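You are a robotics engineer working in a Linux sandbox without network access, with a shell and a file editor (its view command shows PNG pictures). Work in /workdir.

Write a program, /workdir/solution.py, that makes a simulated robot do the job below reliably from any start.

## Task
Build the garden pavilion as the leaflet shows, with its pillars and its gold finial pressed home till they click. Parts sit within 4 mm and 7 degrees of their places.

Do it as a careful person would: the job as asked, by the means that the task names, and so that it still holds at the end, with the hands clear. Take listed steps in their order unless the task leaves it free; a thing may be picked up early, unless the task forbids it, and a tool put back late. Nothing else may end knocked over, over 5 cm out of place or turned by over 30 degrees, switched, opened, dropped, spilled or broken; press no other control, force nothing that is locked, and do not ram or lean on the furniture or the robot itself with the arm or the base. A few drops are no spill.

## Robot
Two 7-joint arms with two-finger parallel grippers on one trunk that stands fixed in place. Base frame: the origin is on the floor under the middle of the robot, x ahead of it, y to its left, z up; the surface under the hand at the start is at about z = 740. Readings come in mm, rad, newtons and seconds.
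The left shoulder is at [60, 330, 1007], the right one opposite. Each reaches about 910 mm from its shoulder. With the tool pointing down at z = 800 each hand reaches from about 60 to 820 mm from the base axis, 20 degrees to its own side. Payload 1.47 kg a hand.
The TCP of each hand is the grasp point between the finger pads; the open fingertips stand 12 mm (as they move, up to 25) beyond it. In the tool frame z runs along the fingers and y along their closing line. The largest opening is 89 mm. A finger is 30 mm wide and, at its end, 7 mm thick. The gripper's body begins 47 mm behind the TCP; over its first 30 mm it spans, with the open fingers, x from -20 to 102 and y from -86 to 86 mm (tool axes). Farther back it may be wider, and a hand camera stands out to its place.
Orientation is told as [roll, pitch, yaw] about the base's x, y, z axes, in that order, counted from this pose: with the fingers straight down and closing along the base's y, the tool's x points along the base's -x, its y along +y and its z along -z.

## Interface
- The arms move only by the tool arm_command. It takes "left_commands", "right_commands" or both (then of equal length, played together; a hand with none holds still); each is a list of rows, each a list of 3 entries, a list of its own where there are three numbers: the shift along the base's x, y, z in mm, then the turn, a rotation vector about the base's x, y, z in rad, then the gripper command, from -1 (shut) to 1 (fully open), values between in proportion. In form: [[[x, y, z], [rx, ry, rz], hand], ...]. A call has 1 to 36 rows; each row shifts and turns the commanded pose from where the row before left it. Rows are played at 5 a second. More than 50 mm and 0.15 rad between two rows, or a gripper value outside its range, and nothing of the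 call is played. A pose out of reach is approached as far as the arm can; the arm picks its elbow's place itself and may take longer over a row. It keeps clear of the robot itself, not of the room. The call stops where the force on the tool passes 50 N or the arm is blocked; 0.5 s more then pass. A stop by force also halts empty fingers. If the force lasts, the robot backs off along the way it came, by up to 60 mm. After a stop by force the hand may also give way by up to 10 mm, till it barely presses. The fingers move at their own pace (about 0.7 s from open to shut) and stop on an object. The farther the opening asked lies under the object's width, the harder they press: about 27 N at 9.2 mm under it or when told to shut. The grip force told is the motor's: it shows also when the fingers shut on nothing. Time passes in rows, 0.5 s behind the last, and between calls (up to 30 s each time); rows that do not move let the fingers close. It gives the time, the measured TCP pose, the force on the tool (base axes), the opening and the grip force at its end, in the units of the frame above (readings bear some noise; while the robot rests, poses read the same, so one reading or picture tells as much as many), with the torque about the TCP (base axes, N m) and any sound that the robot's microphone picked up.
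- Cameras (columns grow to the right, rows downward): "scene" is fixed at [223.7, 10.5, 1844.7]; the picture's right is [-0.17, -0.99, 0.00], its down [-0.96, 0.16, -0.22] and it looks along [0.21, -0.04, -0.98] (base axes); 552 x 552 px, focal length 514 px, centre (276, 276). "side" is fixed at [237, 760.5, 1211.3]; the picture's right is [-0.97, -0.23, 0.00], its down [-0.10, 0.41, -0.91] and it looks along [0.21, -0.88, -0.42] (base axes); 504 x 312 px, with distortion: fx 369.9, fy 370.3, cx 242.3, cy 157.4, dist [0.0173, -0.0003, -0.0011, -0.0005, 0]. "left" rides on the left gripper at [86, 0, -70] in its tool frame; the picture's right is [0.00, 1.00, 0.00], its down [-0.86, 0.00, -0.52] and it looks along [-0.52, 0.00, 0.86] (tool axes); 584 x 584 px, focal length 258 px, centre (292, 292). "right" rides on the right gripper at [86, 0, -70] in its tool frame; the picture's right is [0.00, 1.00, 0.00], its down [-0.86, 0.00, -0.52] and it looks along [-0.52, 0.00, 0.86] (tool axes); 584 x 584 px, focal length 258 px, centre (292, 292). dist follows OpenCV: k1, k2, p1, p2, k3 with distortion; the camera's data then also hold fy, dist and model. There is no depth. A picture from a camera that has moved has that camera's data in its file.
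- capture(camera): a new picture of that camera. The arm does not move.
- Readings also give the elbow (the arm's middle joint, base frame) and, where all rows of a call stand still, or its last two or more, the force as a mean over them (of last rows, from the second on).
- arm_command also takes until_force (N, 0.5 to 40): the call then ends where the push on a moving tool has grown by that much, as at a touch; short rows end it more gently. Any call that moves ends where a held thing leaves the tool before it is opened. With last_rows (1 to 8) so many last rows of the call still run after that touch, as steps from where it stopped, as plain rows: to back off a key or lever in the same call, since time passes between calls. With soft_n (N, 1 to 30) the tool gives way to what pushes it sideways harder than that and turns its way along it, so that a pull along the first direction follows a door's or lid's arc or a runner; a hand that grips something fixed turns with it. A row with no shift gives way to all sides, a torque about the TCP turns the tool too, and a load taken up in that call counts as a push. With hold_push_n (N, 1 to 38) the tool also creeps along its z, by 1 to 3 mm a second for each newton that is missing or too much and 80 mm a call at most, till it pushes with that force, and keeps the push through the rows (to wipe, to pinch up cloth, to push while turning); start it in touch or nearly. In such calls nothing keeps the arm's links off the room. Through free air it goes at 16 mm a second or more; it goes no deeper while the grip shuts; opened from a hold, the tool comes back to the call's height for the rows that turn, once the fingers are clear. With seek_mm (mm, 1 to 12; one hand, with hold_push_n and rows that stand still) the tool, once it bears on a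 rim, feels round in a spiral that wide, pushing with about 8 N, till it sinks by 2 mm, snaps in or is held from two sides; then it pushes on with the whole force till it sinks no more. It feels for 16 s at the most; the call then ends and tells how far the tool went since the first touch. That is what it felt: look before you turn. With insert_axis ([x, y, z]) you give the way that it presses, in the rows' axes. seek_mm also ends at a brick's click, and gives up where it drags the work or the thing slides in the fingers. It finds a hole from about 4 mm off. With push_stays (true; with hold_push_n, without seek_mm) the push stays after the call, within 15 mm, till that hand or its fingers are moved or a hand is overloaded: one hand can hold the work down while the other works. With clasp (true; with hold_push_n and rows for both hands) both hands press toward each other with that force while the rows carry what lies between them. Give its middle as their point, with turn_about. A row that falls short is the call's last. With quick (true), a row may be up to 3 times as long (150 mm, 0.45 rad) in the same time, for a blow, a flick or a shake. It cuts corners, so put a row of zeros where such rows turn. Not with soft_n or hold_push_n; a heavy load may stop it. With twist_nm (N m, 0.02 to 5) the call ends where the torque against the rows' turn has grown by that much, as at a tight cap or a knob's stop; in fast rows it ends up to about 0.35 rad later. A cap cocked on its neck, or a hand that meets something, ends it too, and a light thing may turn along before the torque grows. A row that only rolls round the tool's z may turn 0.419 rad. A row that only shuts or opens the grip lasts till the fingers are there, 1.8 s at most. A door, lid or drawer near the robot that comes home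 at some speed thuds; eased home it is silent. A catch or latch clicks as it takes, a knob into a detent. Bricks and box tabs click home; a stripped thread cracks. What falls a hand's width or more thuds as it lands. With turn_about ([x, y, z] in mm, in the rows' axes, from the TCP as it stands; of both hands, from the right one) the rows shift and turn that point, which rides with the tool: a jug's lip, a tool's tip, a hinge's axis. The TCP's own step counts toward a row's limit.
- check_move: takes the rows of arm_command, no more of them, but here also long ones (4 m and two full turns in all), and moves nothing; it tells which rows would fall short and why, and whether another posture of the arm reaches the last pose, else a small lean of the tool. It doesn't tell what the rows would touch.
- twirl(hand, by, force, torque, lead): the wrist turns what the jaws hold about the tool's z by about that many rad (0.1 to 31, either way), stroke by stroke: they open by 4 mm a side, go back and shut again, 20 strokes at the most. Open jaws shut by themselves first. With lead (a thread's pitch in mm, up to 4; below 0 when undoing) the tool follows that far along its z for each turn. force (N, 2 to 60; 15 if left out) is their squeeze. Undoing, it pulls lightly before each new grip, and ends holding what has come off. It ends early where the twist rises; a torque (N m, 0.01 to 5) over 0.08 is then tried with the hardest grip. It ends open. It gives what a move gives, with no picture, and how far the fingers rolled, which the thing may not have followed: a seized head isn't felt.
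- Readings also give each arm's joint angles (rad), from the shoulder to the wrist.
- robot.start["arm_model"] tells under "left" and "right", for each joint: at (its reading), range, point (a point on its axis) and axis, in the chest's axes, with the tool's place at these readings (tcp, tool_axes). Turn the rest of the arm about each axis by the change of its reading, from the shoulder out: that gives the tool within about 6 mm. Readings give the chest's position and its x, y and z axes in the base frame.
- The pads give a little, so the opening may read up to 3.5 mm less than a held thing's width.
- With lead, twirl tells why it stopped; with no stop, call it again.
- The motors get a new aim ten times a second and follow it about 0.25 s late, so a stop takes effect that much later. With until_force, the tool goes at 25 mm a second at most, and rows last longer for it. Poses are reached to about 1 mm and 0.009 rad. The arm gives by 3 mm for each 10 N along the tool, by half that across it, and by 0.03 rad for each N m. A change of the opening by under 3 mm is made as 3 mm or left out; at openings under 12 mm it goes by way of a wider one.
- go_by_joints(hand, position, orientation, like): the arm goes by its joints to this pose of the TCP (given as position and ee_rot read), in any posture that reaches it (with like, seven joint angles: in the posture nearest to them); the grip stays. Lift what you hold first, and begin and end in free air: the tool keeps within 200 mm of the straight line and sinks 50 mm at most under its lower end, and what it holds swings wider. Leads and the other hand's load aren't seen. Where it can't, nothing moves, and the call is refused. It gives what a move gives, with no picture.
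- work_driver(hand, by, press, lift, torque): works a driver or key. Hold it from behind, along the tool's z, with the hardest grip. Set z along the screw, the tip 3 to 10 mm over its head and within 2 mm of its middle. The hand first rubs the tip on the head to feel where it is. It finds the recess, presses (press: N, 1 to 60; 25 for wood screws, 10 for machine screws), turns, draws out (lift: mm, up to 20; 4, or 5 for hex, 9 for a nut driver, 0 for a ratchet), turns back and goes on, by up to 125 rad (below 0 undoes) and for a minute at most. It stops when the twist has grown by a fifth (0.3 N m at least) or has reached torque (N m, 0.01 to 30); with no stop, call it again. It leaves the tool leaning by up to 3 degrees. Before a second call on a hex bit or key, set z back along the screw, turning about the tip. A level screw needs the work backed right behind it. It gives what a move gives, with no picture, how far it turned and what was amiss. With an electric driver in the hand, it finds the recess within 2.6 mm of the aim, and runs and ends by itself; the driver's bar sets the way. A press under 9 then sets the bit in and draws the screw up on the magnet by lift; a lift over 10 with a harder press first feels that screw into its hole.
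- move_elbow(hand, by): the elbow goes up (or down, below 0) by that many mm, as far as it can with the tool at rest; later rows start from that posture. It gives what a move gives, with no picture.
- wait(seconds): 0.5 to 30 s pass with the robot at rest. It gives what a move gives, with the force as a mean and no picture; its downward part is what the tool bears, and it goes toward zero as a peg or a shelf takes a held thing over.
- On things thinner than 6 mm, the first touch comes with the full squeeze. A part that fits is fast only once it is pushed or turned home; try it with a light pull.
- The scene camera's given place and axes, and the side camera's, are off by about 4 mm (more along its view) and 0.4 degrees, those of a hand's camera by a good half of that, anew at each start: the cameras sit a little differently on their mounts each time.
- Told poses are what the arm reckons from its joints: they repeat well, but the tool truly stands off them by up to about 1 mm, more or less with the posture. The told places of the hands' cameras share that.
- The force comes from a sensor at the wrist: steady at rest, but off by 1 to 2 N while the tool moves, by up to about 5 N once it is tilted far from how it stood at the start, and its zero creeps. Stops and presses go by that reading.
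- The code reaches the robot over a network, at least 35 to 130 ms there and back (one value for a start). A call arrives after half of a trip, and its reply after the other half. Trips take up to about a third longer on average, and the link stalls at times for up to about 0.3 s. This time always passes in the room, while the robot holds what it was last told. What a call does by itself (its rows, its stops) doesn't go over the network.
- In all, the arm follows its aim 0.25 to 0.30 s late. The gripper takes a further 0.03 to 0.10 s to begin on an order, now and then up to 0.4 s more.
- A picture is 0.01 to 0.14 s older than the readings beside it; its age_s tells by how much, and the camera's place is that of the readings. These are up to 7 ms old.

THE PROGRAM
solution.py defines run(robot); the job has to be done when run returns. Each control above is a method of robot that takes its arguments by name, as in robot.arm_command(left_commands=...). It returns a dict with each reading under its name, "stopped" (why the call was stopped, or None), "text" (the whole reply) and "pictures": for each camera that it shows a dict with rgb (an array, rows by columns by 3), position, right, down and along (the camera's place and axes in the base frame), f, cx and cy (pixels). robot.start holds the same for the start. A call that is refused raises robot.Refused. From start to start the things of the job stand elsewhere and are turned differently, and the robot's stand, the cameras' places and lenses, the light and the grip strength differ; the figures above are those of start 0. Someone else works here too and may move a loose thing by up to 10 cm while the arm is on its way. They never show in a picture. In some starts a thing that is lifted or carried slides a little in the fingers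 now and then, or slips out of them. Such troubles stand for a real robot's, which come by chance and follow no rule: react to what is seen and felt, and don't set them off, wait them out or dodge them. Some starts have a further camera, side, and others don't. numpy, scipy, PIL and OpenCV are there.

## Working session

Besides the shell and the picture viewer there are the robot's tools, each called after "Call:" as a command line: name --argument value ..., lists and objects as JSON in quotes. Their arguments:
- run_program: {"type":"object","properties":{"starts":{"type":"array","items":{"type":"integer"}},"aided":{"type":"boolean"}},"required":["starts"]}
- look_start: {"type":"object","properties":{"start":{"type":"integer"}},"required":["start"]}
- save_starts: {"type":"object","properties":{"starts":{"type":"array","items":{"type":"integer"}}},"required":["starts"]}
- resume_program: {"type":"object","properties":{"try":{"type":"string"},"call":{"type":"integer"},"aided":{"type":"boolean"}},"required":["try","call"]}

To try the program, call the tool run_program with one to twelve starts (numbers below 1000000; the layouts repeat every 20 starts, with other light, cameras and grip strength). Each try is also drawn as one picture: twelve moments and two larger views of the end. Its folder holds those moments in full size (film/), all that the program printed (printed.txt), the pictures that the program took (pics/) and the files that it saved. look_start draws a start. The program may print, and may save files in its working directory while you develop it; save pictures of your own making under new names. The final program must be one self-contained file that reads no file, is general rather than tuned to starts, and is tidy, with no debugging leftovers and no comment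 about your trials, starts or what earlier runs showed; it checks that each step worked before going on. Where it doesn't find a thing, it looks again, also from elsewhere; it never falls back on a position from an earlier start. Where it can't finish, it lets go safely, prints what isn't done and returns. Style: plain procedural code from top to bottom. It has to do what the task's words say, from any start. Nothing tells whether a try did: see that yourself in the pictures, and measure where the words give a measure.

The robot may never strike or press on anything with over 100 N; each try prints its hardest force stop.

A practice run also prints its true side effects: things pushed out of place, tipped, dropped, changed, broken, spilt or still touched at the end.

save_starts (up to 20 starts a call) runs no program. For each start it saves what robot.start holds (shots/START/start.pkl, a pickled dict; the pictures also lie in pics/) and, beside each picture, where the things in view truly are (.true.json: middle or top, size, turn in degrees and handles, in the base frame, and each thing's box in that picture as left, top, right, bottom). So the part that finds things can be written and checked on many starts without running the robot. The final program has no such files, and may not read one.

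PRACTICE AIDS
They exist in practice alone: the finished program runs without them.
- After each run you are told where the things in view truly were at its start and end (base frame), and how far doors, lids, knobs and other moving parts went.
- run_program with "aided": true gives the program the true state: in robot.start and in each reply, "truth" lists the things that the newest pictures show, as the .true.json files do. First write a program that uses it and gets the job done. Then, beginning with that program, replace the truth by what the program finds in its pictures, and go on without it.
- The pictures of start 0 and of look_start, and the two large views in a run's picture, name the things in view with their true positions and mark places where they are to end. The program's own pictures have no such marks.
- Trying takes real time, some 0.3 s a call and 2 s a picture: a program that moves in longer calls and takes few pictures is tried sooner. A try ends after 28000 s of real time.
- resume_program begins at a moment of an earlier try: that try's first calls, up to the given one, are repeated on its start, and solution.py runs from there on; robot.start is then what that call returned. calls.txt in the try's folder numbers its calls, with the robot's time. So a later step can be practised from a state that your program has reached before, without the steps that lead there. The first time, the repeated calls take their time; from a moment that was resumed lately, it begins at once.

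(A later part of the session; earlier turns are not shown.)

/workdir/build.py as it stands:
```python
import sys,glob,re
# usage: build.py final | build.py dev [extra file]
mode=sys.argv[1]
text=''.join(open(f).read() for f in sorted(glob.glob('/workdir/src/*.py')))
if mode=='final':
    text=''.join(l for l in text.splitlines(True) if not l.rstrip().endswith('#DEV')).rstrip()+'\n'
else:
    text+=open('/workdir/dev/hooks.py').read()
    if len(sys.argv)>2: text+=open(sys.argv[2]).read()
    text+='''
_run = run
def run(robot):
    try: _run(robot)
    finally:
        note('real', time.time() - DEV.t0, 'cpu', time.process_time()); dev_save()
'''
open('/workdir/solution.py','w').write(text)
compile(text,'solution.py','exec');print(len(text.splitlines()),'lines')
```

```bash
cd /workdir && cat src/70_handle* src/80_main*
```

```text
# ---------------------------------------------------------------- taking and putting


def overhead(pose):
    """The pose with the same axes from which the camera looks straight at where the fingers would be."""
    return pose @ frame((-78, 0, -60))


def pick_up(part, way):
    """Measures the part afresh, grips it and lifts it clear."""
    hand, part.pose, views = way.hand, way.start, []
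    set_grip(hand, way.width + PLAY)
    for vantage, doubt in ((overhead, (2, 2, 0.7, 0.01, 0.01, 0.02)), (np.copy, (0.5, 0.5, 1, 0.01, 0.01, 0.01))):
        travel(hand, vantage(standing_pose(part) @ way.hold))
        views.append(look(hand))
        pose, _ = fit([(part, part.pose)], views, doubt)
        pose, _ = fit([(part, pose)], views[-1:], (1, 1, 0.1, 0.001, 0.001, 0.01))
        share, colour = seen_at(part, pose, views[-1]), colour_share(part, pose, views[-1:])
        note("pick look", part.name, share, colour, pose[:3, 3], pose[:3, 3] - part.pose[:3, 3], lean(pose) / DEG)  #DEV
        if share + colour < 1.1:
            lose(part)
            raise Trouble(f"the {part.name} is no longer where it was")
        part.pose = pose
    grasp = standing_pose(part) @ way.hold
    above = shifted(grasp, (hand.pose[2, 3] - grasp[2, 3] - 12) * (UP - grasp[2, 1] * grasp[:3, 1]))
    if (feel(hand, above) or feel(hand, grasp)) and hand.pose[2, 3] > grasp[2, 3] + 2.5:
        tips = box(13, hand.opening / 2 + 3, [fingertip(hand.opening)] * 2)
        part.bumps += list(apply(hand.pose, skin([tips], 99)))
        raise Trouble(f"the fingers met something on their way to the {part.name}")
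    set_grip(hand, 0)
    if abs(hand.opening - way.width) > 2.5:
        set_grip(hand, max(way.width, hand.opening) + PLAY)
        raise Trouble(f"the fingers did not get hold of the {part.name}")
    held = inv(hand.pose) @ standing_pose(part)
    hand.load, hand.width, hand.load_pose, hand.gripped_pose = part, way.width, held, held
    measure_load(hand, look(hand))  #DEV
    slide(hand, raised(hand.pose, 16), 4)


def measure_load(hand, view):
    """Finds how the load sits in the fingers, also if it has slid or been turned by a touch."""
    def shown(pose):
        return np.nan_to_num(seen_at(hand.load, pose, view, (0.15, 1)))

    def fitted(pose, *doubts):
        for doubt in doubts:
            pose = fit([(hand.load, pose)], [view], doubt, view.tool)[0]
        return pose

    firm, sliding = (0.4, 1, 0.8, 0.012, 0.006, 0.02), (4, 0.3, 4, 0.003, 0.002, 0.003)
    turning = (2.5, 0.3, 2, 0.003, 0.08, 0.003)
    held = fitted(view.tool @ hand.gripped_pose, firm)
    slid = fitted(max((shifted(held, by * view.tool[:3, 2]) for by in np.arange(-16, 20, 0.6)), key=shown), firm)
    poses = [held, slid, fitted(held, sliding, firm), fitted(held, turning), fitted(slid, turning)]
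    shares = np.array([shown(pose) for pose in poses])
    best = np.argmax(shares - (0, 0.07, 0.14, 0.2, 0.24))
    d = lambda T: np.r_[apply(inv(view.tool) @ T, hand.load.kind.middle) - apply(hand.gripped_pose, hand.load.kind.middle), turn_between(hand.gripped_pose, inv(view.tool) @ T) / DEG]  #DEV
    note("  load", shares, d(poses[best]), "SLID" * bool(best and abs(d(poses[best])).max() > 1.5))  #DEV
    if shares[best] > 0.45:
        hand.load_pose = view.load_pose = inv(view.tool) @ poses[best]
        hand.gripped_pose = hand.load_pose if best else hand.gripped_pose


def sight(hand, place, views):
    """Adds a view, and measures the load, the building and the parts that bear the place, as far as they show."""
    view = look(hand)
    if hand.load:
        measure_load(hand, view)
    views[1:] = [view]
    if len(visible_edges(view, building())[0]) < 150:
        return
    pose, share = fit(building(), [view], (2, 2, 1, 0.002, 0.002, 0.008))
    note("  building", share, pose[:3, 3] - job.terrace.pose[:3, 3], turn_between(job.terrace.pose, pose) * 1000, len(visible_edges(view, building())[0]))  #DEV
    if share < 0.45:
        raise Trouble("the pavilion is not where it was")
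    motion = pose @ inv(job.terrace.pose)
    move_building(pose)
    for earlier in views[:-1]:
        earlier.camera, earlier.tool = motion @ earlier.camera, motion @ earlier.tool
    for under in place.on if hand.load else ():
        part = under.part
        before = part.pose  #DEV
        part.pose, share = fit([(part, part.pose)], views, (0.3, 0.3, 0.05, 0.002, 0.002, 0.004))
        note("  under", part.name, share, part.pose[:3, 3] - before[:3, 3], (inv(job.terrace.pose) @ part.pose)[:3, 3], lean(part.pose) / DEG)  #DEV


def aim(hand, place, height):
    """The tool's pose that has the load so high above its place."""
    return raised(goal_of(place), height) @ inv(hand.load_pose) @ frame((*hand.nudge, 0))


def offset(hand, place):
    """How high the load is above its place, how far it is aside in the tool's axes, and how far turned."""
    load, goal = hand.pose @ hand.load_pose, aim(hand, place, 0) @ hand.load_pose
    shift = load[:3, 3] - goal[:3, 3]
    return shift[2], shift[:2] @ hand.pose[:2, :2], turn_between(load, goal)[2] * bool(hand.load.kind.folds)


def line_up(hand, place, gate, room, views):
    """Brings the load just above a gate. The arm only takes small corrections along with a longer step."""
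    for _ in range(6):
        sight(hand, place, views)
        height, aside, turn = offset(hand, place)
        note(" line up", height - gate, aside, turn * 1000)  #DEV
        if np.hypot(norm(aside / np.minimum(room, 1.2)), turn / 0.02) < 0.6 and height < gate + 14:
            return
        if height < gate + 6:
            slide(hand, aim(hand, place, gate + 15))
            height = gate + 15
        feel(hand, aim(hand, place, min(gate + 12, height - 3.5)), 2 if height < gate + 20 else 4)
    if norm(offset(hand, place)[1]) > 4:
        raise Trouble(f"the {hand.name} hand does not get to the {place.name}'s place")


def sink(hand, place, height, force):
    """Lowers the load straight down to a height above its place, or till it is held up. Returns its height."""
    start = raised(hand.pose, -1)
    end = raised(hand.pose, height - offset(hand, place)[0])
    play(hand, [start] + line(start, end, 1.3), until_force=force)
    note(" lowered", hand.nudge, force, *offset(hand, place)[:2], hand.force)  #DEV
    return offset(hand, place)[0]


def thread(hand, place, gate, room, stop, views):
    """Lowers the load through a gate. Where it catches, it is lifted and tried where the gap most likely is.

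    A catch above the gate tells that the load hangs lower in the fingers than it seems to.
    """
    spots = np.stack(np.meshgrid(*[np.linspace(-4, 4, 41)] * 2, indexing="ij"), -1)
    through, proven, sag, catches = max(stop, 0) + 3.3, hand.nudge, 0, []
    for _ in range(14):
        odds = np.exp(-norm(spots / (0.6, 0.4), axis=-1))
        for spot, height in catches:
            odds *= 1 - 0.85 * (height > through + sag) * np.exp(-norm((spots - spot) / room, axis=-1) ** 3)
        likeliest = ndimage.gaussian_filter(odds, 3 * np.minimum(room, 1), mode="constant").argmax()
        hand.nudge = proven + spots.reshape(-1, 2)[likeliest]
        line_up(hand, place, gate + sag, room, views)
        height = sink(hand, place, stop, 3)
        for force in (6, 10) if height < gate + sag - 5 else (4,) if height > gate + sag + 2.5 else ():
            if height > through + sag and not job.clicked:
                height = sink(hand, place, stop, force)
        if height < -4.5:
            raise Trouble(f"nothing bears the {place.name}")
        if height < through + sag or job.clicked:
            return
        sight(hand, place, views)
        height, aside, _ = offset(hand, place)
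        catches.append((hand.nudge - proven + aside, height))
        sag = max(sag, height - gate - 1)
        slide(hand, raised(hand.pose, max(gate + sag - height, 0) + 8), 4)
    raise Trouble(f"the {place.name} does not go into its place")


def press_home(hand):
    """Presses straight down, step by step, till a click is heard, then eases off."""
    start, relaxed = hand.pose, hand.command
    for _ in range(14):
        if job.clicked or hand.force[2] > 34 or start[2, 3] - hand.pose[2, 3] > 4:
            break
        if play(hand, [raised(start, hand.pose[2, 3] - start[2, 3] - 2)])["stopped"]:
            break
    note("pressed", job.clicked, hand.force, start[2, 3] - hand.pose[2, 3])  #DEV
    play(hand, line(hand.command, raised(relaxed, hand.pose[2, 3] - start[2, 3]), 6), hand.command)


def press_shoulder(place):
    """Presses the part in the place home with the fingertips on its shoulder, where they cannot slide."""
    opening, height = SHOULDERS[place.name]
    hand = hand_for(apply(goal_of(place), (height + 80) * UP))

    def over(by):
        return pointing(hand, apply(goal_of(place), (height + fingertip(opening) + by) * UP))

    job.clicked, views = False, []
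    for pose in (overhead(over(30)), over(30)):
        travel(hand, pose)
        sight(hand, place, views)
    set_grip(hand, opening + PLAY)
    feel(hand, over(12))
    set_grip(hand, opening)
    if not feel(hand, over(-5), 1.3, 3) or norm((hand.pose - over(1))[:3, 3]) > 5:
        raise Trouble(f"the fingertips did not come down on the {place.name}")
    press_home(hand)
    place.clicked, place.presses = job.clicked, place.presses + 1
    set_grip(hand, opening + PLAY)
    withdraw(hand)


def withdraw(hand):
    slide(hand, raised(hand.pose, max(safe_heights(hand, [hand.pose])[0] - hand.pose[2, 3], 10)))


def let_go(hand):
    part = hand.load
    part.pose, part.bumps, hand.load = hand.pose @ hand.load_pose, [], None
    set_grip(hand, hand.width + PLAY)
    withdraw(hand)


def set_down(hand, pose):
    """Sets the load down by feel. Where it is held up, as on the rim of its holder, it is tried a little aside."""
    travel(hand, pose @ inv(hand.load_pose))
    measure_load(hand, look(hand))
    heights = []
    for attempt in range(12):
        goal = shifted(pose @ inv(hand.load_pose), job.random.normal(size=3) * (0.5, 0.5, 0) * bool(attempt))
        feel(hand, raised(goal, 18))
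        feel(hand, raised(goal, -14), 2, 3)
        heights.append(hand.pose[2, 3] - goal[2, 3])
        note("NOTE set down", heights[-1])  #DEV
        if heights[-1] < 4 or attempt > 4 and heights[-1] < min(heights) + 1.5:
            break
    let_go(hand)


def set_up(part):
    """Takes a part that cannot be built in as it lies to a bare spot, and turns it upright as far as the hand can."""
    views = look_round(hand_for(middle_of(part)), middle_of(part))
    for rest in part.kind.rests[part.name == "pillar":]:
        way = plan(part, part.kind.grips, *bare_spots(part, rest, views))
        if way.cost < np.inf:
            note("===== set up", part.name, way.hand.name, way.cost, np.array(rest) / DEG, way.width, way.goal[:3, 3], dev_way(way))  #DEV
            pick_up(part, way)
            set_down(way.hand, way.goal)
            return lose(part)
    lose(part)
    raise Trouble(f"the fingers cannot get at the {part.name}")


def put_in(hand, place):
    """Takes the load to its place, lowers it in, presses it home if it clicks, and checks that it is there."""
    part, views, hand.nudge, job.clicked = hand.load, [], np.zeros(2), False
    gates = part.kind.gates
    hover = gates[0][0] + HEADROOM
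    dev_fault(hand, place, 0)  #DEV
    travel(hand, overhead(aim(hand, place, hover)))
    sight(hand, place, views)
    travel(hand, aim(hand, place, hover))
    dev_fault(hand, place, 1)  #DEV
    for (gate, *room), stop in zip(gates, [next_gate[0] + 12 for next_gate in gates[1:]] + [-6]):
        thread(hand, place, gate, room, stop, views)
    if part.name in SHOULDERS:
        press_home(hand)
        if job.clicked:
            part.built, place.part, place.clicked = True, part, True
            hand.load_pose = inv(hand.pose) @ goal_of(place)
    let_go(hand)
    if not place.clicked:
        views = []
        try:
            sight(hand, place, views)
            travel(hand, overhead(raised(hand.pose, -30)))
            sight(hand, place, views)
        finally:
            lose(part)
        check_place(place, views)
    if not place.part:
        raise Trouble(f"the {place.name} does not sit in its place")


# ---------------------------------------------------------------- the job

PATIENCE = 12  # setbacks in a row after which the job is given up


def begin(robot):
    job.robot, job.random, job.places, job.clicked, job.setbacks = robot, np.random.default_rng(0), leaflet(), False, 0
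    job.hands = new_hand("right", -1), new_hand("left", 1)
    keep(robot.start)
    for hand in job.hands:
        hand.command = hand.pose
    job.bench = 740.0
    job.terrace = new_part("terrace", frame((480, -60, job.bench)))
    job.terrace.built, job.parts, job.last_seen = True, [job.terrace], {}


def get_ready():
    """Finds the terrace, calibrates both cameras on it and finds the parts on either side of it."""
    find_building(job.hands[0])
    for hand in job.hands:
        calibrate(hand)
        survey(hand, job.terrace.pose[:3, 3] + (-30, 295 * hand.side, 0))
    ahead = [middle_of(part)[0] for part in job.parts]
    job.depth = min(ahead), max(ahead)


def next_move():
    """A part for the leaflet's next step, its place and the way there. Strayed parts and hard places come first."""
    places = next_places()
    search(places[0].name)
    parts = loose(places[0].name)
    strayed = [part for part in parts if part.strayed][:1]
    moves = [min(((part, place, plan(part, part.kind.grips[:1], [goal_of(place)], [0])) for part in strayed or parts),
                 key=lambda move: move[2].cost) for place in places]
    return (min if strayed else max)(moves, key=lambda move: move[2].cost)


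def add_part():
    part, place, way = next_move()
    if way.cost == np.inf or part.name != "pillar" and abs(part.pose[2, 2]) < 0.9:
        job.setbacks += 1
        set_up(part)
    else:
        note("=====", place.name, way.hand.name, way.cost, dev_way(way))  #DEV
        pick_up(part, way)
        put_in(way.hand, place)
        job.setbacks = 0


def unpressed():
    return [place for place in job.places if place.part and place.name in SHOULDERS and not place.clicked]


def build():
    """Takes stock, then builds on from whatever stands."""
    for hand in job.hands:
        if hand.load:
            set_down(hand, hand.load.pose)
    if not hasattr(job, "depth"):
        get_ready()
    elif job.setbacks:
        inspect()
    while job.setbacks < PATIENCE:
        dev_checkpoint()  #DEV
        to_press = [place for place in unpressed() if place.presses < 2]
        if to_press:
            press_shoulder(to_press[0])
        elif next_places():
            add_part()
        else:
            inspect()
            if not next_places():
                return


def finish():
    """Lets go of whatever is held, takes the hands away and tells what is not done."""
    for hand in job.hands:
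        try:
            if hand.load:
                feel(hand, raised(hand.pose, job.bench - hand.pose[2, 3]), force=3)
                let_go(hand)
            park(hand)
        except (Trouble, job.robot.Refused) as trouble:
            print(f"While clearing the {hand.name} hand: {trouble}")
    undone = [f"{wanted(name)} x {name} not built in" for name in KIT if wanted(name)]
    undone += [f"a {place.name} was pressed but not heard to click" for place in unpressed()]
    print("Not done: " + "; ".join(undone) if undone else "The pavilion is built.")


def run(robot):
    begin(robot)
    for _ in range(5 * PATIENCE):
        try:
            build()
            break
        except (Trouble, robot.Refused) as trouble:
            print(f"Setback: {trouble}")
            note("TROUBLE", trouble)  #DEV
            job.setbacks += 1
            dev_checkpoint()  #DEV
            if job.setbacks > PATIENCE:
                break
    finish()
```

```bash
cd /workdir && python3 build.py dev && ls; cat sm; cat lg; cat dev/hooks.py; cat dev/x_drop.py; ls tries | tail -8; df -h . | tail -1
```

```text
1568 lines
build.py
dev
lg
pics
runs
shots
show.py
sm
solution.py
src
start0
tr.py
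#!/bin/bash
# sm RUN.START : one line per part
/workdir/lg $1 ${2:-0} ${3:-99999} | grep -v "NOTE inspect 0.[6-9]" | grep -E "=====|lowered|TROUBLE|pressed|real|search|gone|REFUSED|SLID|PLACED|NOTE" | sed -E 's/^\[[0-9]+\] lowered (\[[^]]*\]) ([0-9]+) ([-0-9]+\.[0-9])[0-9]* .*/\1f\2 h\3/; s/\[-?0\. -?0\.\]//; s/f3 //; s/^\[[0-9]+\] pressed (\w+) \[[^ ]+ [^ ]+ ([^]]+)\].*/\1 \2N/; s/^\[[0-9]+\] PLACED [a-z ]+ ([0-9na.]+) \[[^]]*\] (\[[^]]*\]).*/OK \1 \2/; s/(===== [a-z ]+[0-9]\.[0-9])[0-9]* -?0\.0$/\1/' | cut -c1-170 | awk '/=====/{print ""} {printf "%s | ", $0}' | sed 's/===== //'; echo
#!/bin/bash
# lg RUN[.START] FROM TO [all]
n=$(printf %03d ${1%%.*}); s='*'; [[ $1 == *.* ]] && s=${1##*.}
f=$(ls -d /workdir/runs/${n}_start$s | head -1)/log.txt
awk -v a=${2:-0} -v b=${3:-99999} '{ if (match($0,/^\[[0-9]+\]/)) c=substr($0,2,RLENGTH-2)+0; if (c>=a && c<=b) print }' $f | { if [ -z "$4" ]; then grep -v '\]     \. '; else sed -E 's/ j \[[^]]*\]//; s/stopped in row ([0-9]+) \([a-z ]*\): the force on the tool/STOP \1/'; fi; } | sed -E 's/ +/ /g; s/\[ /[/g; s/ \]/]/g' | cut -c1-${W:-200}
import pickle, time, os
np.set_printoptions(suppress=True, precision=2, linewidth=200)
DEV = Record(log=None, fits=[], track=[], views=[], calls=0, t0=time.time())
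def note(*a):
    if DEV.log is None: DEV.log = open('log.txt', 'w')
    print(f'[{DEV.calls}]', *[round(float(x), 3) if isinstance(x, (float, np.floating)) else x for x in a], file=DEV.log, flush=True)
def dev_fit(group, views, doubt, axes, result, share, change):
    DEV.fits.append(dict(call=DEV.calls, group=[(id(p), p.name, T) for p, T in group], views=[v.index for v in views], cams=[(v.camera, v.tool) for v in views], doubt=doubt, axes=axes, result=result, share=share, change=change, parts=[(id(p), p.name, p.pose) for p in job.parts]))
def dev_view(v):
    DEV.calls += 1; v.index = len(DEV.views)
    DEV.views.append(dict(call=DEV.calls, png=cv2.imencode('.jpg', v.rgb, [cv2.IMWRITE_JPEG_QUALITY, 98, cv2.IMWRITE_JPEG_SAMPLING_FACTOR, cv2.IMWRITE_JPEG_SAMPLING_FACTOR_444])[1], camera=v.camera, tool=v.tool, f=v.f, centre=v.centre, opening=v.opening, hand=v.hand.name, grey=v.hand.grey, load=v.load and (id(v.load), v.load.name), load_pose=v.load_pose))
def dev_save():
    pickle.dump(dict(views=DEV.views, fits=DEV.fits, track=DEV.track, bench=job.bench), open('dev.pkl', 'wb'))
def dev_call(hand, reply, want, n, options):
    DEV.calls += 1
    extra = {k: v for k, v in reply.items() if not k.startswith(('left', 'right', 'chest', 'clock', 'text', 'pict', 'stopped', 'truth', 'stops so'))}
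    note('    .', hand.name[0], n, options or '', 't', reply['clock'], hand.pose[:3, 3].round(1), 'err', (hand.pose[:3, 3] - want[:3, 3]).round(1), (turn_between(want, hand.pose) * 1000).round(), 'F', hand.force, 'w', float(hand.opening), 'j', hand.joints.round(1), (reply['stopped'] or '')[:95], extra or '')
def dev_checkpoint():
    os.makedirs('state', exist_ok=True)
    pickle.dump({k: v for k, v in vars(job).items() if k != 'robot'}, open(f'state/{DEV.calls}.pkl', 'wb'))
def dev_fk(hand, q):
    m = job.robot.start.get('arm_model') and job.robot.start['arm_model'][hand.name]
    if not m: return np.zeros(3)
    T = np.eye(4)
    for p, a, d in zip(m['point'], m['axis'], q - np.array(m['at'])): T = T @ frame(p, np.array(a) * d) @ frame(-np.array(p))
    return apply(T, m['tcp'])
def dev_sag(hand, before):
    P = np.array([dev_fk(hand, before + u * (hand.joints - before)) for u in np.linspace(0, 1, 11)])
    E = P - np.linspace(P[0], P[-1], 11)
    return 'sag %.0f side %.0f' % (E[:, 2].min(), norm(E[:, :2], axis=1).max())
cv2.setNumThreads(1)
def dev_threads():
    import ctypes
        L = ctypes.CDLL(l)
        for n in ('openblas_set_num_threads', 'scipy_openblas_set_num_threads64_', 'scipy_openblas_set_num_threads', 'openblas_set_num_threads64_'):
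            if hasattr(L, n): getattr(L, n)(1)
try: dev_threads()
except Exception as e: print(e)
def dev_way(way):
    a = [np.arcsin((T @ way.hold)[2, :2]) / DEG for T in (way.start, way.goal)]
    return '' if np.abs(a).max() < 1 else np.ravel(a).round()
def dev_fault(hand, place, stage): pass
DEV.dropped = {}; DEV.rng = None
DEV.P = {'table': .7, 'pillar': .4, 'railing': .5, 'capital': .3, 'blue beam': .4, 'green beam': .4}
def dev_fault(hand, place, stage):
    if DEV.rng is None: DEV.rng = np.random.default_rng(int(abs(job.terrace.pose[0, 3]) * 1000) + DEV.calls)
    if stage or id(hand.load) in DEV.dropped or hand.load.strayed or DEV.rng.random() > DEV.P.get(place.name, .6): return
    DEV.dropped[id(hand.load)] = hand.load
    goal = aim(hand, place, hand.load.kind.gates[0][0] + HEADROOM); u = DEV.rng.uniform(.1, 1)
    travel(hand, placed(hand.pose, (1 - u) * hand.pose[:3, 3] + u * goal[:3, 3]))
    note('NOTE dropping', round(u, 2), (hand.pose @ hand.load_pose)[:3, 3].round())
    part, hand.load = hand.load, None
    set_grip(hand, hand.width + 4); hand.load = part
    set_grip(hand, 0)
/dev/vda        252G  5.1G   77G   7% /ls: cannot access 'tries': No such file or directory
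```

Call:
run_program --starts '[35,36,38,40]'

```text
start 35: the program ran to its end; ended at 1289 s after 781 calls; force stops 0; side effects: none; picture: runs/017_start35/film.png
truly, at the start (base frame, mm): stone terrace middle [563.0, -78.0, 755.0], turned -70.0 degrees; tiny round table middle [397.0, 100.0, 760.0], turned -90.0 degrees; gold capital middle [545.0, 387.0, 746.0], turned -118.0 degrees; gold capital middle [397.0, 258.0, 752.0], turned -90.0 degrees; gold capital middle [397.0, 206.0, 752.0], turned -90.0 degrees; gold capital middle [397.0, 154.0, 752.0], turned -90.0 degrees; lattice railing middle [515.0, 319.0, 763.0], turned 0.0 degrees; lattice railing middle [515.0, 281.0, 763.0], turned 0.0 degrees; lattice railing middle [515.0, 243.0, 763.0], turned 0.0 degrees; blue beam middle [515.0, 205.0, 751.0], turned 0.0 degrees; blue beam middle [515.0, 129.0, 751.0], turned 0.0 degrees; green beam middle [515.0, 167.0, 751.0], turned 0.0 degrees; green beam middle [515.0, 91.0, 751.0], turned 0.0 degrees; large roof middle [575.0, -415.0, 778.0], turned -94.0 degrees; window storey middle [393.0, -453.0, 761.0], turned -103.0 degrees; small roof middle [441.0, -286.0, 776.0], turned -94.0 degrees
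truly, at the end (base frame, mm): stone terrace middle [563.0, -78.0, 755.0], turned -70.0 degrees; tiny round table middle [575.0, -74.0, 778.0], turned -96.0 degrees; gold capital middle [639.0, -104.0, 855.0], turned -171.0 degrees; gold capital middle [510.0, -44.0, 855.0], turned -137.0 degrees; gold capital middle [545.0, -138.0, 855.0], turned -135.0 degrees; gold capital middle [604.0, -9.0, 855.0], turned -120.0 degrees; lattice railing middle [592.0, -120.0, 781.0], turned 21.0 degrees; lattice railing middle [621.0, -57.0, 781.0], turned -70.0 degrees; lattice railing middle [557.0, -27.0, 781.0], turned 20.0 degrees; blue beam middle [557.0, -27.0, 867.0], turned 20.0 degrees; blue beam middle [591.0, -121.0, 867.0], turned 20.0 degrees; green beam middle [515.0, 167.0, 751.0], turned 0.0 degrees; green beam middle [487.0, 143.0, 751.0], turned -1.0 degrees; large roof middle [575.0, -415.0, 778.0], turned -94.0 degrees; window storey middle [393.0, -453.0, 761.0], turned -103.0 degrees; small roof middle [441.0, -286.0, 776.0], turned -94.0 degrees
Setback: the green beam is no longer where it was
Setback: the fingers cannot get at the green beam
Setback: the fingers cannot get at the green beam
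Setback: the fingers cannot get at the green beam
Setback: the fingers cannot get at the green beam
Setback: the fingers cannot get at the green beam
Setback: the fingers cannot get at the green beam
Not done: 2 x green beam not built in; 1 x large roof not built in; 1 x window storey not built in; 1 x small roof not built in; 1 x finial not built in

start 36: the program ran to its end; ended at 1216 s after 860 calls; force stops 0; side effects: none; picture: runs/017_start36/film.png
truly, at the start (base frame, mm): stone terrace middle [469.0, -117.0, 755.0], turned -78.0 degrees; tiny round table middle [335.0, 49.0, 760.0], turned -89.0 degrees; gold capital middle [369.0, 376.0, 746.0], turned -16.0 degrees; gold capital middle [333.0, 207.0, 752.0], turned -89.0 degrees; gold capital middle [333.0, 155.0, 752.0], turned -89.0 degrees; gold capital middle [334.0, 103.0, 752.0], turned -89.0 degrees; lattice railing middle [450.0, 269.0, 763.0], turned 1.0 degrees; lattice railing middle [450.0, 231.0, 763.0], turned 1.0 degrees; lattice railing middle [451.0, 193.0, 763.0], turned 1.0 degrees; blue beam middle [451.0, 155.0, 751.0], turned 1.0 degrees; blue beam middle [452.0, 79.0, 751.0], turned 1.0 degrees; green beam middle [452.0, 117.0, 751.0], turned 1.0 degrees; green beam middle [453.0, 41.0, 751.0], turned 1.0 degrees; large roof middle [561.0, -451.0, 778.0], turned -5.0 degrees; window storey middle [372.0, -479.0, 761.0], turned -90.0 degrees; small roof middle [383.0, -337.0, 776.0], turned -90.0 degrees
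truly, at the end (base frame, mm): stone terrace middle [468.0, -117.0, 755.0], turned -78.0 degrees; tiny round table middle [481.0, -114.0, 778.0], turned -88.0 degrees; gold capital middle [442.0, -173.0, 855.0], turned -71.0 degrees; gold capital middle [518.0, -55.0, 855.0], turned -147.0 degrees; gold capital middle [421.0, -76.0, 855.0], turned -145.0 degrees; gold capital middle [540.0, -153.0, 855.0], turned -146.0 degrees; lattice railing middle [529.0, -104.0, 781.0], turned -78.0 degrees; lattice railing middle [470.0, -66.0, 781.0], turned 12.0 degrees; lattice railing middle [491.0, -163.0, 781.0], turned 12.0 degrees; blue beam middle [470.0, -65.0, 866.0], turned 12.0 degrees; blue beam middle [491.0, -163.0, 866.0], turned 12.0 degrees; green beam middle [432.0, -125.0, 877.0], turned 102.0 degrees; green beam middle [530.0, -104.0, 877.0], turned 102.0 degrees; large roof middle [481.0, -114.0, 896.0], turned 12.0 degrees; window storey middle [482.0, -114.0, 928.0], turned -78.0 degrees; small roof middle [483.0, -114.0, 964.0], turned -78.0 degrees
The pavilion is built.

start 38: the program ran to its end; ended at 1085 s after 775 calls; force stops 0; side effects: none; picture: runs/017_start38/film.png
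truly, at the start (base frame, mm): stone terrace middle [508.0, -170.0, 755.0], turned -102.0 degrees; tiny round table middle [380.0, -1.0, 760.0], turned -90.0 degrees; gold capital middle [381.0, 228.0, 752.0], turned 119.0 degrees; gold capital middle [380.0, 157.0, 752.0], turned -90.0 degrees; gold capital middle [380.0, 105.0, 752.0], turned -90.0 degrees; gold capital middle [380.0, 53.0, 752.0], turned -90.0 degrees; lattice railing middle [499.0, 217.0, 763.0], turned 0.0 degrees; lattice railing middle [498.0, 179.0, 763.0], turned 0.0 degrees; lattice railing middle [498.0, 141.0, 763.0], turned 0.0 degrees; blue beam middle [498.0, 103.0, 751.0], turned 0.0 degrees; blue beam middle [498.0, 27.0, 751.0], turned 0.0 degrees; green beam middle [498.0, 65.0, 751.0], turned 0.0 degrees; green beam middle [498.0, -11.0, 751.0], turned 0.0 degrees; large roof middle [628.0, -506.0, 778.0], turned 86.0 degrees; window storey middle [459.0, -529.0, 761.0], turned -28.0 degrees; small roof middle [449.0, -370.0, 776.0], turned -91.0 degrees
truly, at the end (base frame, mm): stone terrace middle [508.0, -170.0, 755.0], turned -102.0 degrees; tiny round table middle [520.0, -172.0, 778.0], turned -120.0 degrees; gold capital middle [461.0, -211.0, 855.0], turned 85.0 degrees; gold capital middle [481.0, -113.0, 855.0], turned -147.0 degrees; gold capital middle [558.0, -232.0, 855.0], turned -161.0 degrees; gold capital middle [579.0, -133.0, 855.0], turned -155.0 degrees; lattice railing middle [509.0, -221.0, 781.0], turned -12.0 degrees; lattice railing middle [529.0, -123.0, 781.0], turned -12.0 degrees; lattice railing middle [568.0, -182.0, 781.0], turned 78.0 degrees; blue beam middle [510.0, -221.0, 866.0], turned -12.0 degrees; blue beam middle [530.0, -123.0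, 866.0], turned -12.0 degrees; green beam middle [471.0, -162.0, 877.0], turned 78.0 degrees; green beam middle [569.0, -182.0, 877.0], turned 78.0 degrees; large roof middle [521.0, -172.0, 896.0], turned 78.0 degrees; window storey middle [521.0, -171.0, 928.0], turned -12.0 degrees; small roof middle [521.0, -172.0, 964.0], turned -102.0 degrees
The pavilion is built.

start 40: the program ran to its end; ended at 1080 s after 771 calls; force stops 0; side effects: none; picture: runs/017_start40/film.png
truly, at the start (base frame, mm): stone terrace middle [526.0, -183.0, 755.0], turned -90.0 degrees; tiny round table middle [386.0, 6.0, 760.0], turned -91.0 degrees; gold capital middle [461.0, 303.0, 746.0], turned -139.0 degrees; gold capital middle [388.0, 164.0, 752.0], turned -91.0 degrees; gold capital middle [388.0, 112.0, 752.0], turned -91.0 degrees; gold capital middle [387.0, 60.0, 752.0], turned -91.0 degrees; lattice railing middle [507.0, 223.0, 763.0], turned -1.0 degrees; lattice railing middle [507.0, 185.0, 763.0], turned -1.0 degrees; lattice railing middle [506.0, 147.0, 763.0], turned -1.0 degrees; blue beam middle [505.0, 109.0, 751.0], turned -1.0 degrees; blue beam middle [504.0, 33.0, 751.0], turned -1.0 degrees; green beam middle [505.0, 71.0, 751.0], turned -1.0 degrees; green beam middle [503.0, -5.0, 751.0], turned -1.0 degrees; large roof middle [563.0, -491.0, 778.0], turned -91.0 degrees; window storey middle [434.0, -485.0, 761.0], turned -157.0 degrees; small roof middle [423.0, -369.0, 776.0], turned -91.0 degrees
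truly, at the end (base frame, mm): stone terrace middle [526.0, -183.0, 755.0], turned -90.0 degrees; tiny round table middle [538.0, -183.0, 778.0], turned -119.0 degrees; gold capital middle [588.0, -233.0, 855.0], turned 157.0 degrees; gold capital middle [489.0, -132.0, 855.0], turned -130.0 degrees; gold capital middle [589.0, -133.0, 855.0], turned -160.0 degrees; gold capital middle [488.0, -233.0, 855.0], turned -134.0 degrees; lattice railing middle [538.0, -233.0, 781.0], turned 0.0 degrees; lattice railing middle [539.0, -133.0, 781.0], turned -1.0 degrees; lattice railing middle [588.0, -183.0, 781.0], turned 90.0 degrees; blue beam middle [538.0, -233.0, 866.0], turned 0.0 degrees; blue beam middle [538.0, -133.0, 866.0], turned 0.0 degrees; green beam middle [488.0, -182.0, 877.0], turned 90.0 degrees; green beam middle [588.0, -183.0, 877.0], turned 90.0 degrees; large roof middle [538.0, -183.0, 896.0], turned -90.0 degrees; window storey middle [538.0, -183.0, 928.0], turned -180.0 degrees; small roof middle [538.0, -184.0, 964.0], turned -89.0 degrees
The pavilion is built.
```

```bash
cd /workdir; ./sm 17.35 | cut -c1-600; ./lg 17.35 560 620
```

```text
[61] table left 0.087  | [84] load [0.25 0.71 0.5 0.4 0.72] [-0.78 0.44 12.22 -0.94 -0.01 -0.03] SLID | h0.0 | 
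[93] pillar left 3.187 [15. 0. 15. 0.] | h1.6 | True 14.8N | 
[134] pillar left 1.095  | h10.8 | [-0.4 0.]h1.0 | True 14.8N | 
[176] pillar left 0.067  | h1.1 | True 14.7N | 
[207] pillar left 0.024  | h1.1 | True 14.9N | 
[247] railing left 8.798 [7. 0. 8. 0.] | [266] load [0.71 0.8 0.89 0.87 0.86] [-0.03 0.25 1.81 -0.04 0.5 -0.13] SLID | h16.5 | h0.2 | 
[286] railing left 4.389  | h17.6 | h0.2 | 
[316] railing left 1.285  | h16.9 | h5.0 | [0. 0.4]h4.8 | [0. 0.6]h4.8 | [0. -0.6]h0.1 | 
[368] capital right 0.705  | h0.3 | 
[400] capital right 0.15  | h0.3 | 
[427] capital right 0.704  | h-2.0 | 
[453] capital left 5.474 [15. 0. 15. -0.] | h0.2 | 
[484] blue beam right 1.336  | h1.2 | 
[517] blue beam left 1.324  | h0.8 | 
[554] green beam right 1.255  | [567] TROUBLE the green beam is no longer where it was | [577] search green beam [516.61 91.26 750.38] | [585] found green beam 0.986 [487.98 143.8 745.1] 0 NOTE | [599] TROUBLE the fingers cannot get at the green beam | [612] search green beam [487.98 143.83 750.5] | [626] found green beam 0.974 [486.17 142.78 746.25] 1 NOTE | [634] TROUBLE the fingers cannot get at the green beam | [647] search green beam [486.18 142.73 751.65] | [656] found green beam 0.986 [488.13 143.9 745.09] 0 NOTE | [670] TROUBLE the fingers cannot get at the green beam | [683] search gr
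[565] pick look green beam 1.0 0.939 [516.57 91.26 744.98] [2.01 1.1 -1.27] 0.485
[567] pick look green beam 0.038 0.0 [517.44 91.71 744.88] [0.87 0.45 -0.1] 0.682
[567] TROUBLE the green beam is no longer where it was
[577] NOTE inspect 0.871 [1.66 1.18 -1.58] [0.13 -0.01 -0.06]
[577] inspected table 0.937 0.993 
[577] inspected railing 0.726 0.673 
[577] inspected railing 0.864 0.64 
[577] inspected railing 0.928 0.716 
[577] inspected capital 0.941 0.98 
[577] inspected capital 0.846 0.89 
[577] inspected capital 0.896 0.977 
[577] inspected capital 0.906 0.992 
[577] inspected blue beam 0.929 0.896 
[577] inspected blue beam 0.923 0.892 
[577] check green beam 0.37 0.001 [0.28 0.25 0.52] 0.14
[577] check green beam 0.337 0.015 [-0.75 -0.94 0.75] 0.142
[577] search green beam [516.61 91.26 750.38]
[585] found green beam 0.986 [487.98 143.8 745.1] 0 NOTE
[599] TROUBLE the fingers cannot get at the green beam
[612] NOTE inspect 0.852 [-0.04 0.07 0.16] [0.07 -0. -0.03]
[612] inspected table 0.933 0.993 
[612] inspected railing 0.835 0.664 
[612] inspected railing 0.779 0.635 
[612] inspected railing 0.915 0.717 
[612] inspected capital 0.875 0.97 
[612] inspected capital 0.869 0.881 
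[612] inspected capital 0.864 0.968 
[612] inspected capital 0.883 0.991 
[612] inspected blue beam 0.917 0.894 
[612] inspected blue beam 0.902 0.887 
[612] check green beam 0.378 0.0 [-0.24 1.73 0.02] 0.472
[612] check green beam 0.307 0.018 [-1.45 0.03 0.1] 0.229
[612] search green beam [487.98 143.83 750.5]
```

View /workdir/runs/017_start35/film.png

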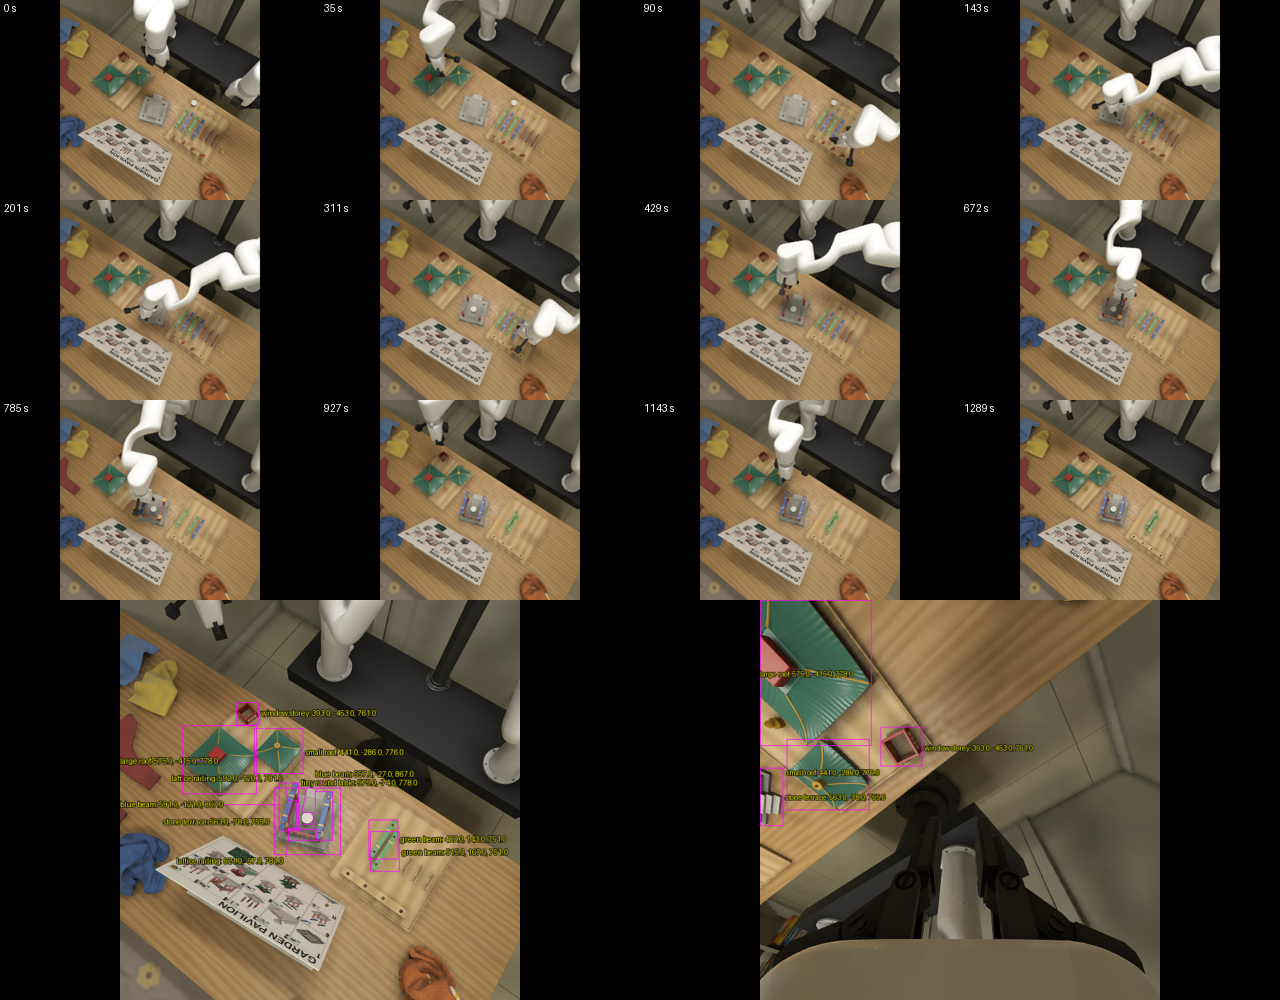

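```bash
cd /workdir && for d in runs/01[2-57]_*; do echo "$d: $(grep -E 'SLID|TROUBLE|=====' $d/log.txt 2>/dev/null | awk '/=====/{p=$3" "$4} /SLID/{ s=$0; sub(/.*\] +\[/,"[",s); gsub(/ +/," ",s); printf "%s %s %s; ", $1, p, s} /TROUBLE/{printf "%s; ", $0}' | cut -c1-420)"; done; for s in 36 38 40; do ./sm 17.$s | cut -c1-130 | tr '\n' ' '; echo; done
```

```text
runs/012_start9: 
runs/013_start0: 
runs/013_start10: [68] TROUBLE the table is no longer where it was; [287] railing left [287] load 0.364 [-0.04 -0.26 -0.02 -0.31 0.02 0.17] wide 0.839 [ 0.94 -0.08 9.16 -0.39 3.01 -0.04] SLID; [439] TROUBLE the railing does not go into its place; 
runs/013_start11: [68] TROUBLE the table is no longer where it was; [83] TROUBLE the table is no longer where it was; 
runs/013_start2: 
runs/013_start3: [380] TROUBLE the capital is no longer where it was; [409] TROUBLE the capital is no longer where it was; [448] TROUBLE the capital is no longer where it was; [487] TROUBLE the capital is no longer where it was; 
runs/013_start5: 
runs/013_start7: 
runs/013_start8: 
runs/014_start0: 
runs/015_start10: [91] TROUBLE nothing bears the table; [283] railing left [-0.01 0.85 2.7 0.03 0.27 -0.29] SLID; [447] TROUBLE the capital is no longer where it was; 
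runs/015_start22: 
runs/015_start25: [262] railing left [-0.13 0.68 4.7 0. 0.2 -0.36] SLID; [414] TROUBLE the capital is no longer where it was; 
runs/015_start35: [347] TROUBLE the pillar does not go into its place; [793] TROUBLE the railing does not go into its place; [906] railing left [-0.01 -0.02 3.45 0.09 -0.37 -0.22] SLID; [1055] TROUBLE nothing bears the capital; [1111] TROUBLE nothing bears the capital; [1167] TROUBLE nothing bears the capital; [1223] TROUBLE nothing bears the capital; [1279] TROUBLE nothing bears the capital; [1335] TROUBLE nothing bears the capital; 
runs/017_start35: [84] table left [-0.78 0.44 12.22 -0.94 -0.01 -0.03] SLID; [266] railing left [-0.03 0.25 1.81 -0.04 0.5 -0.13] SLID; [567] TROUBLE the green beam is no longer where it was; [599] TROUBLE the fingers cannot get at the green beam; [634] TROUBLE the fingers cannot get at the green beam; [670] TROUBLE the fingers cannot get at the green beam; [705] TROUBLE the fingers cannot get at the green beam; [743] TROUBLE the fing
runs/017_start36: [111] pillar right [-1.28 0.17 1.63 0.41 -0.01 0.01] SLID; [301] railing left [ 0.2 0.03 4.71 -0.03 0.27 0.24] SLID; 
runs/017_start38: [276] railing right [-0.57 -0.39 11.75 -0.01 -0.08 0.56] SLID; [319] railing right [-0.01 -0.06 2.87 0.07 0.14 -0.01] SLID; 
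runs/017_start40: 
 [61] table left 0.081  | h0.1 |  [94] pillar right 0.652  | [111] load [0.59 0.72 0.72 0.72 0.72] [-1.28 0.17 1.63 0.41 -0.01 0.01] SLID | h1.2 | True 16.1N |  [130] pillar left 0.642  | h1.6 | True 15.N |  [167] pillar left 0.053  | h1.3 | True 13.2N |  [198] pillar left 0.032  | h1.2 | True 13.9N |  [237] railing right 1.885  | h17.4 | h0.1 |  [283] railing left 2.009  | [301] load [0.71 1. 0.82 1. 1.] [0.2 0.03 4.71 -0.03 0.27 0.24] SLID | h16.9 | h0.3 |  [321] railing left 1.288  | h16.8 | h4.9 | [0. 0.4]h5.6 | [0. 0.2]h4.6 | [0. -0.8]h0.6 |  [383] capital right 0.74  | h32.4 | [-0.2 0.]h32.3 | [-0.4 0.]h32.0 | [-0.8 0.]h-1.0 |  [456] capital right 0.168  | h31.3 | [0.4 0.]h31.3 | [0.6 0.]h32.6 | [0.6 0.4]h32.4 | [0. 0.6]h32.8 | [-1. 0.2]h0.0 |  [515] capital right 0.16  | h0.9 |  [544] capital left 0.791  | h0.5 |  [583] blue beam right 1.31  | h0.5 |  [616] blue beam right 0.788  | h0.5 |  [650] green beam right 0.569  | h0.2 |  [677] green beam right 0.51  | h0.7 |  [708] large roof right 0.074  | h-0.3 |  [743] window storey right 0.338  | h-1.3 |  [770] small roof right 0.086  | h0.6 |  [804] finial right 0.946  | h1.4 | True 17.N | [860] real 1385.829 cpu 157.407 |  
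 [59] table right 0.676  | h0.1 |  [92] pillar right 0.144  | h1.2 | True 13.7N |  [126] pillar right 1.604 [7. 0. 7. 0.] | h1.2 | True 13.7N |  [167] pillar left 1.716  | h10.1 | [-0.4 0.]h0.9 | True 14.7N |  [216] pillar left 0.029  | h10.8 | [-0.4 -0.2]h1.3 | True 14.3N |  [253] railing right 2.036  | [276] load [0.41 0.99 1. 0.67 0.99] [-0.57 -0.39 11.75 -0.01 -0.08 0.56] SLID | h17.9 | h-0.0 |  [299] railing right 1.693  | [319] load [0.78 0.98 0.99 0.98 0.98] [-0.01 -0.06 2.87 0.07 0.14 -0.01] SLID | h17.3 | h0.9 |  [333] railing right 3.849  | h17.3 | h0.5 |  [376] capital right 0.139  | h0.1 |  [401] capital right 0.131  | h0.2 |  [426] capital right 0.14  | h0.1 |  [453] capital right 0.134  | h0.1 |  [484] blue beam right 0.745  | h0.8 |  [512] blue beam right 0.756  | h0.5 |  [548] green beam right 0.316  | h0.3 |  [576] green beam right 0.3  | h0.4 |  [603] large roof right 0.097  | h-0.6 |  [636] window storey right 0.28  | h-0.4 |  [666] small roof right 0.112  | h0.9 |  [701] finial right 0.955  | h1.9 | False 11.1N | True 13.6N | [775] real 1200.396 cpu 141.354 |  
 [59] table right 0.681  | h-0.3 |  [88] pillar right 0.33  | h10.9 | [-0.2 0.]h1.2 | True 13.8N |  [129] pillar right 1.782 [7. 0. 7. 0.] | h1.2 | True 14.6N |  [169] pillar left 3.057 [7. 0. 8. 0.] | h1.3 | True 15.6N |  [206] pillar left 0.011  | h0.6 | True 15.6N |  [242] railing right 2.169  | h17.5 | h-0.2 |  [282] railing right 2.104  | h17.7 | h4.3 | [0. -0.2]h0.0 |  [342] railing right 4.878  | h16.2 | h0.2 |  [383] capital right 0.153  | h0.0 |  [409] capital right 0.153  | h0.0 |  [438] capital right 0.137  | h-0.1 |  [468] capital right 5.239 [15. 0. 15. -0.] | h0.1 |  [496] blue beam right 0.709  | h0.3 |  [530] blue beam right 0.743  | h0.5 |  [557] green beam right 0.495  | h0.4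 |  [585] green beam right 0.432  | h-0.2 |  [611] large roof right 0.081  | h-0.0 |  [640] window storey right 0.381  | h-1.7 |  [669] small roof right 0.072  | h1.2 |  [696] finial right 0.9  | h2.3 | False 14.2N | True 14.8N | [771] real 1173.576 cpu 144.437 |  
```

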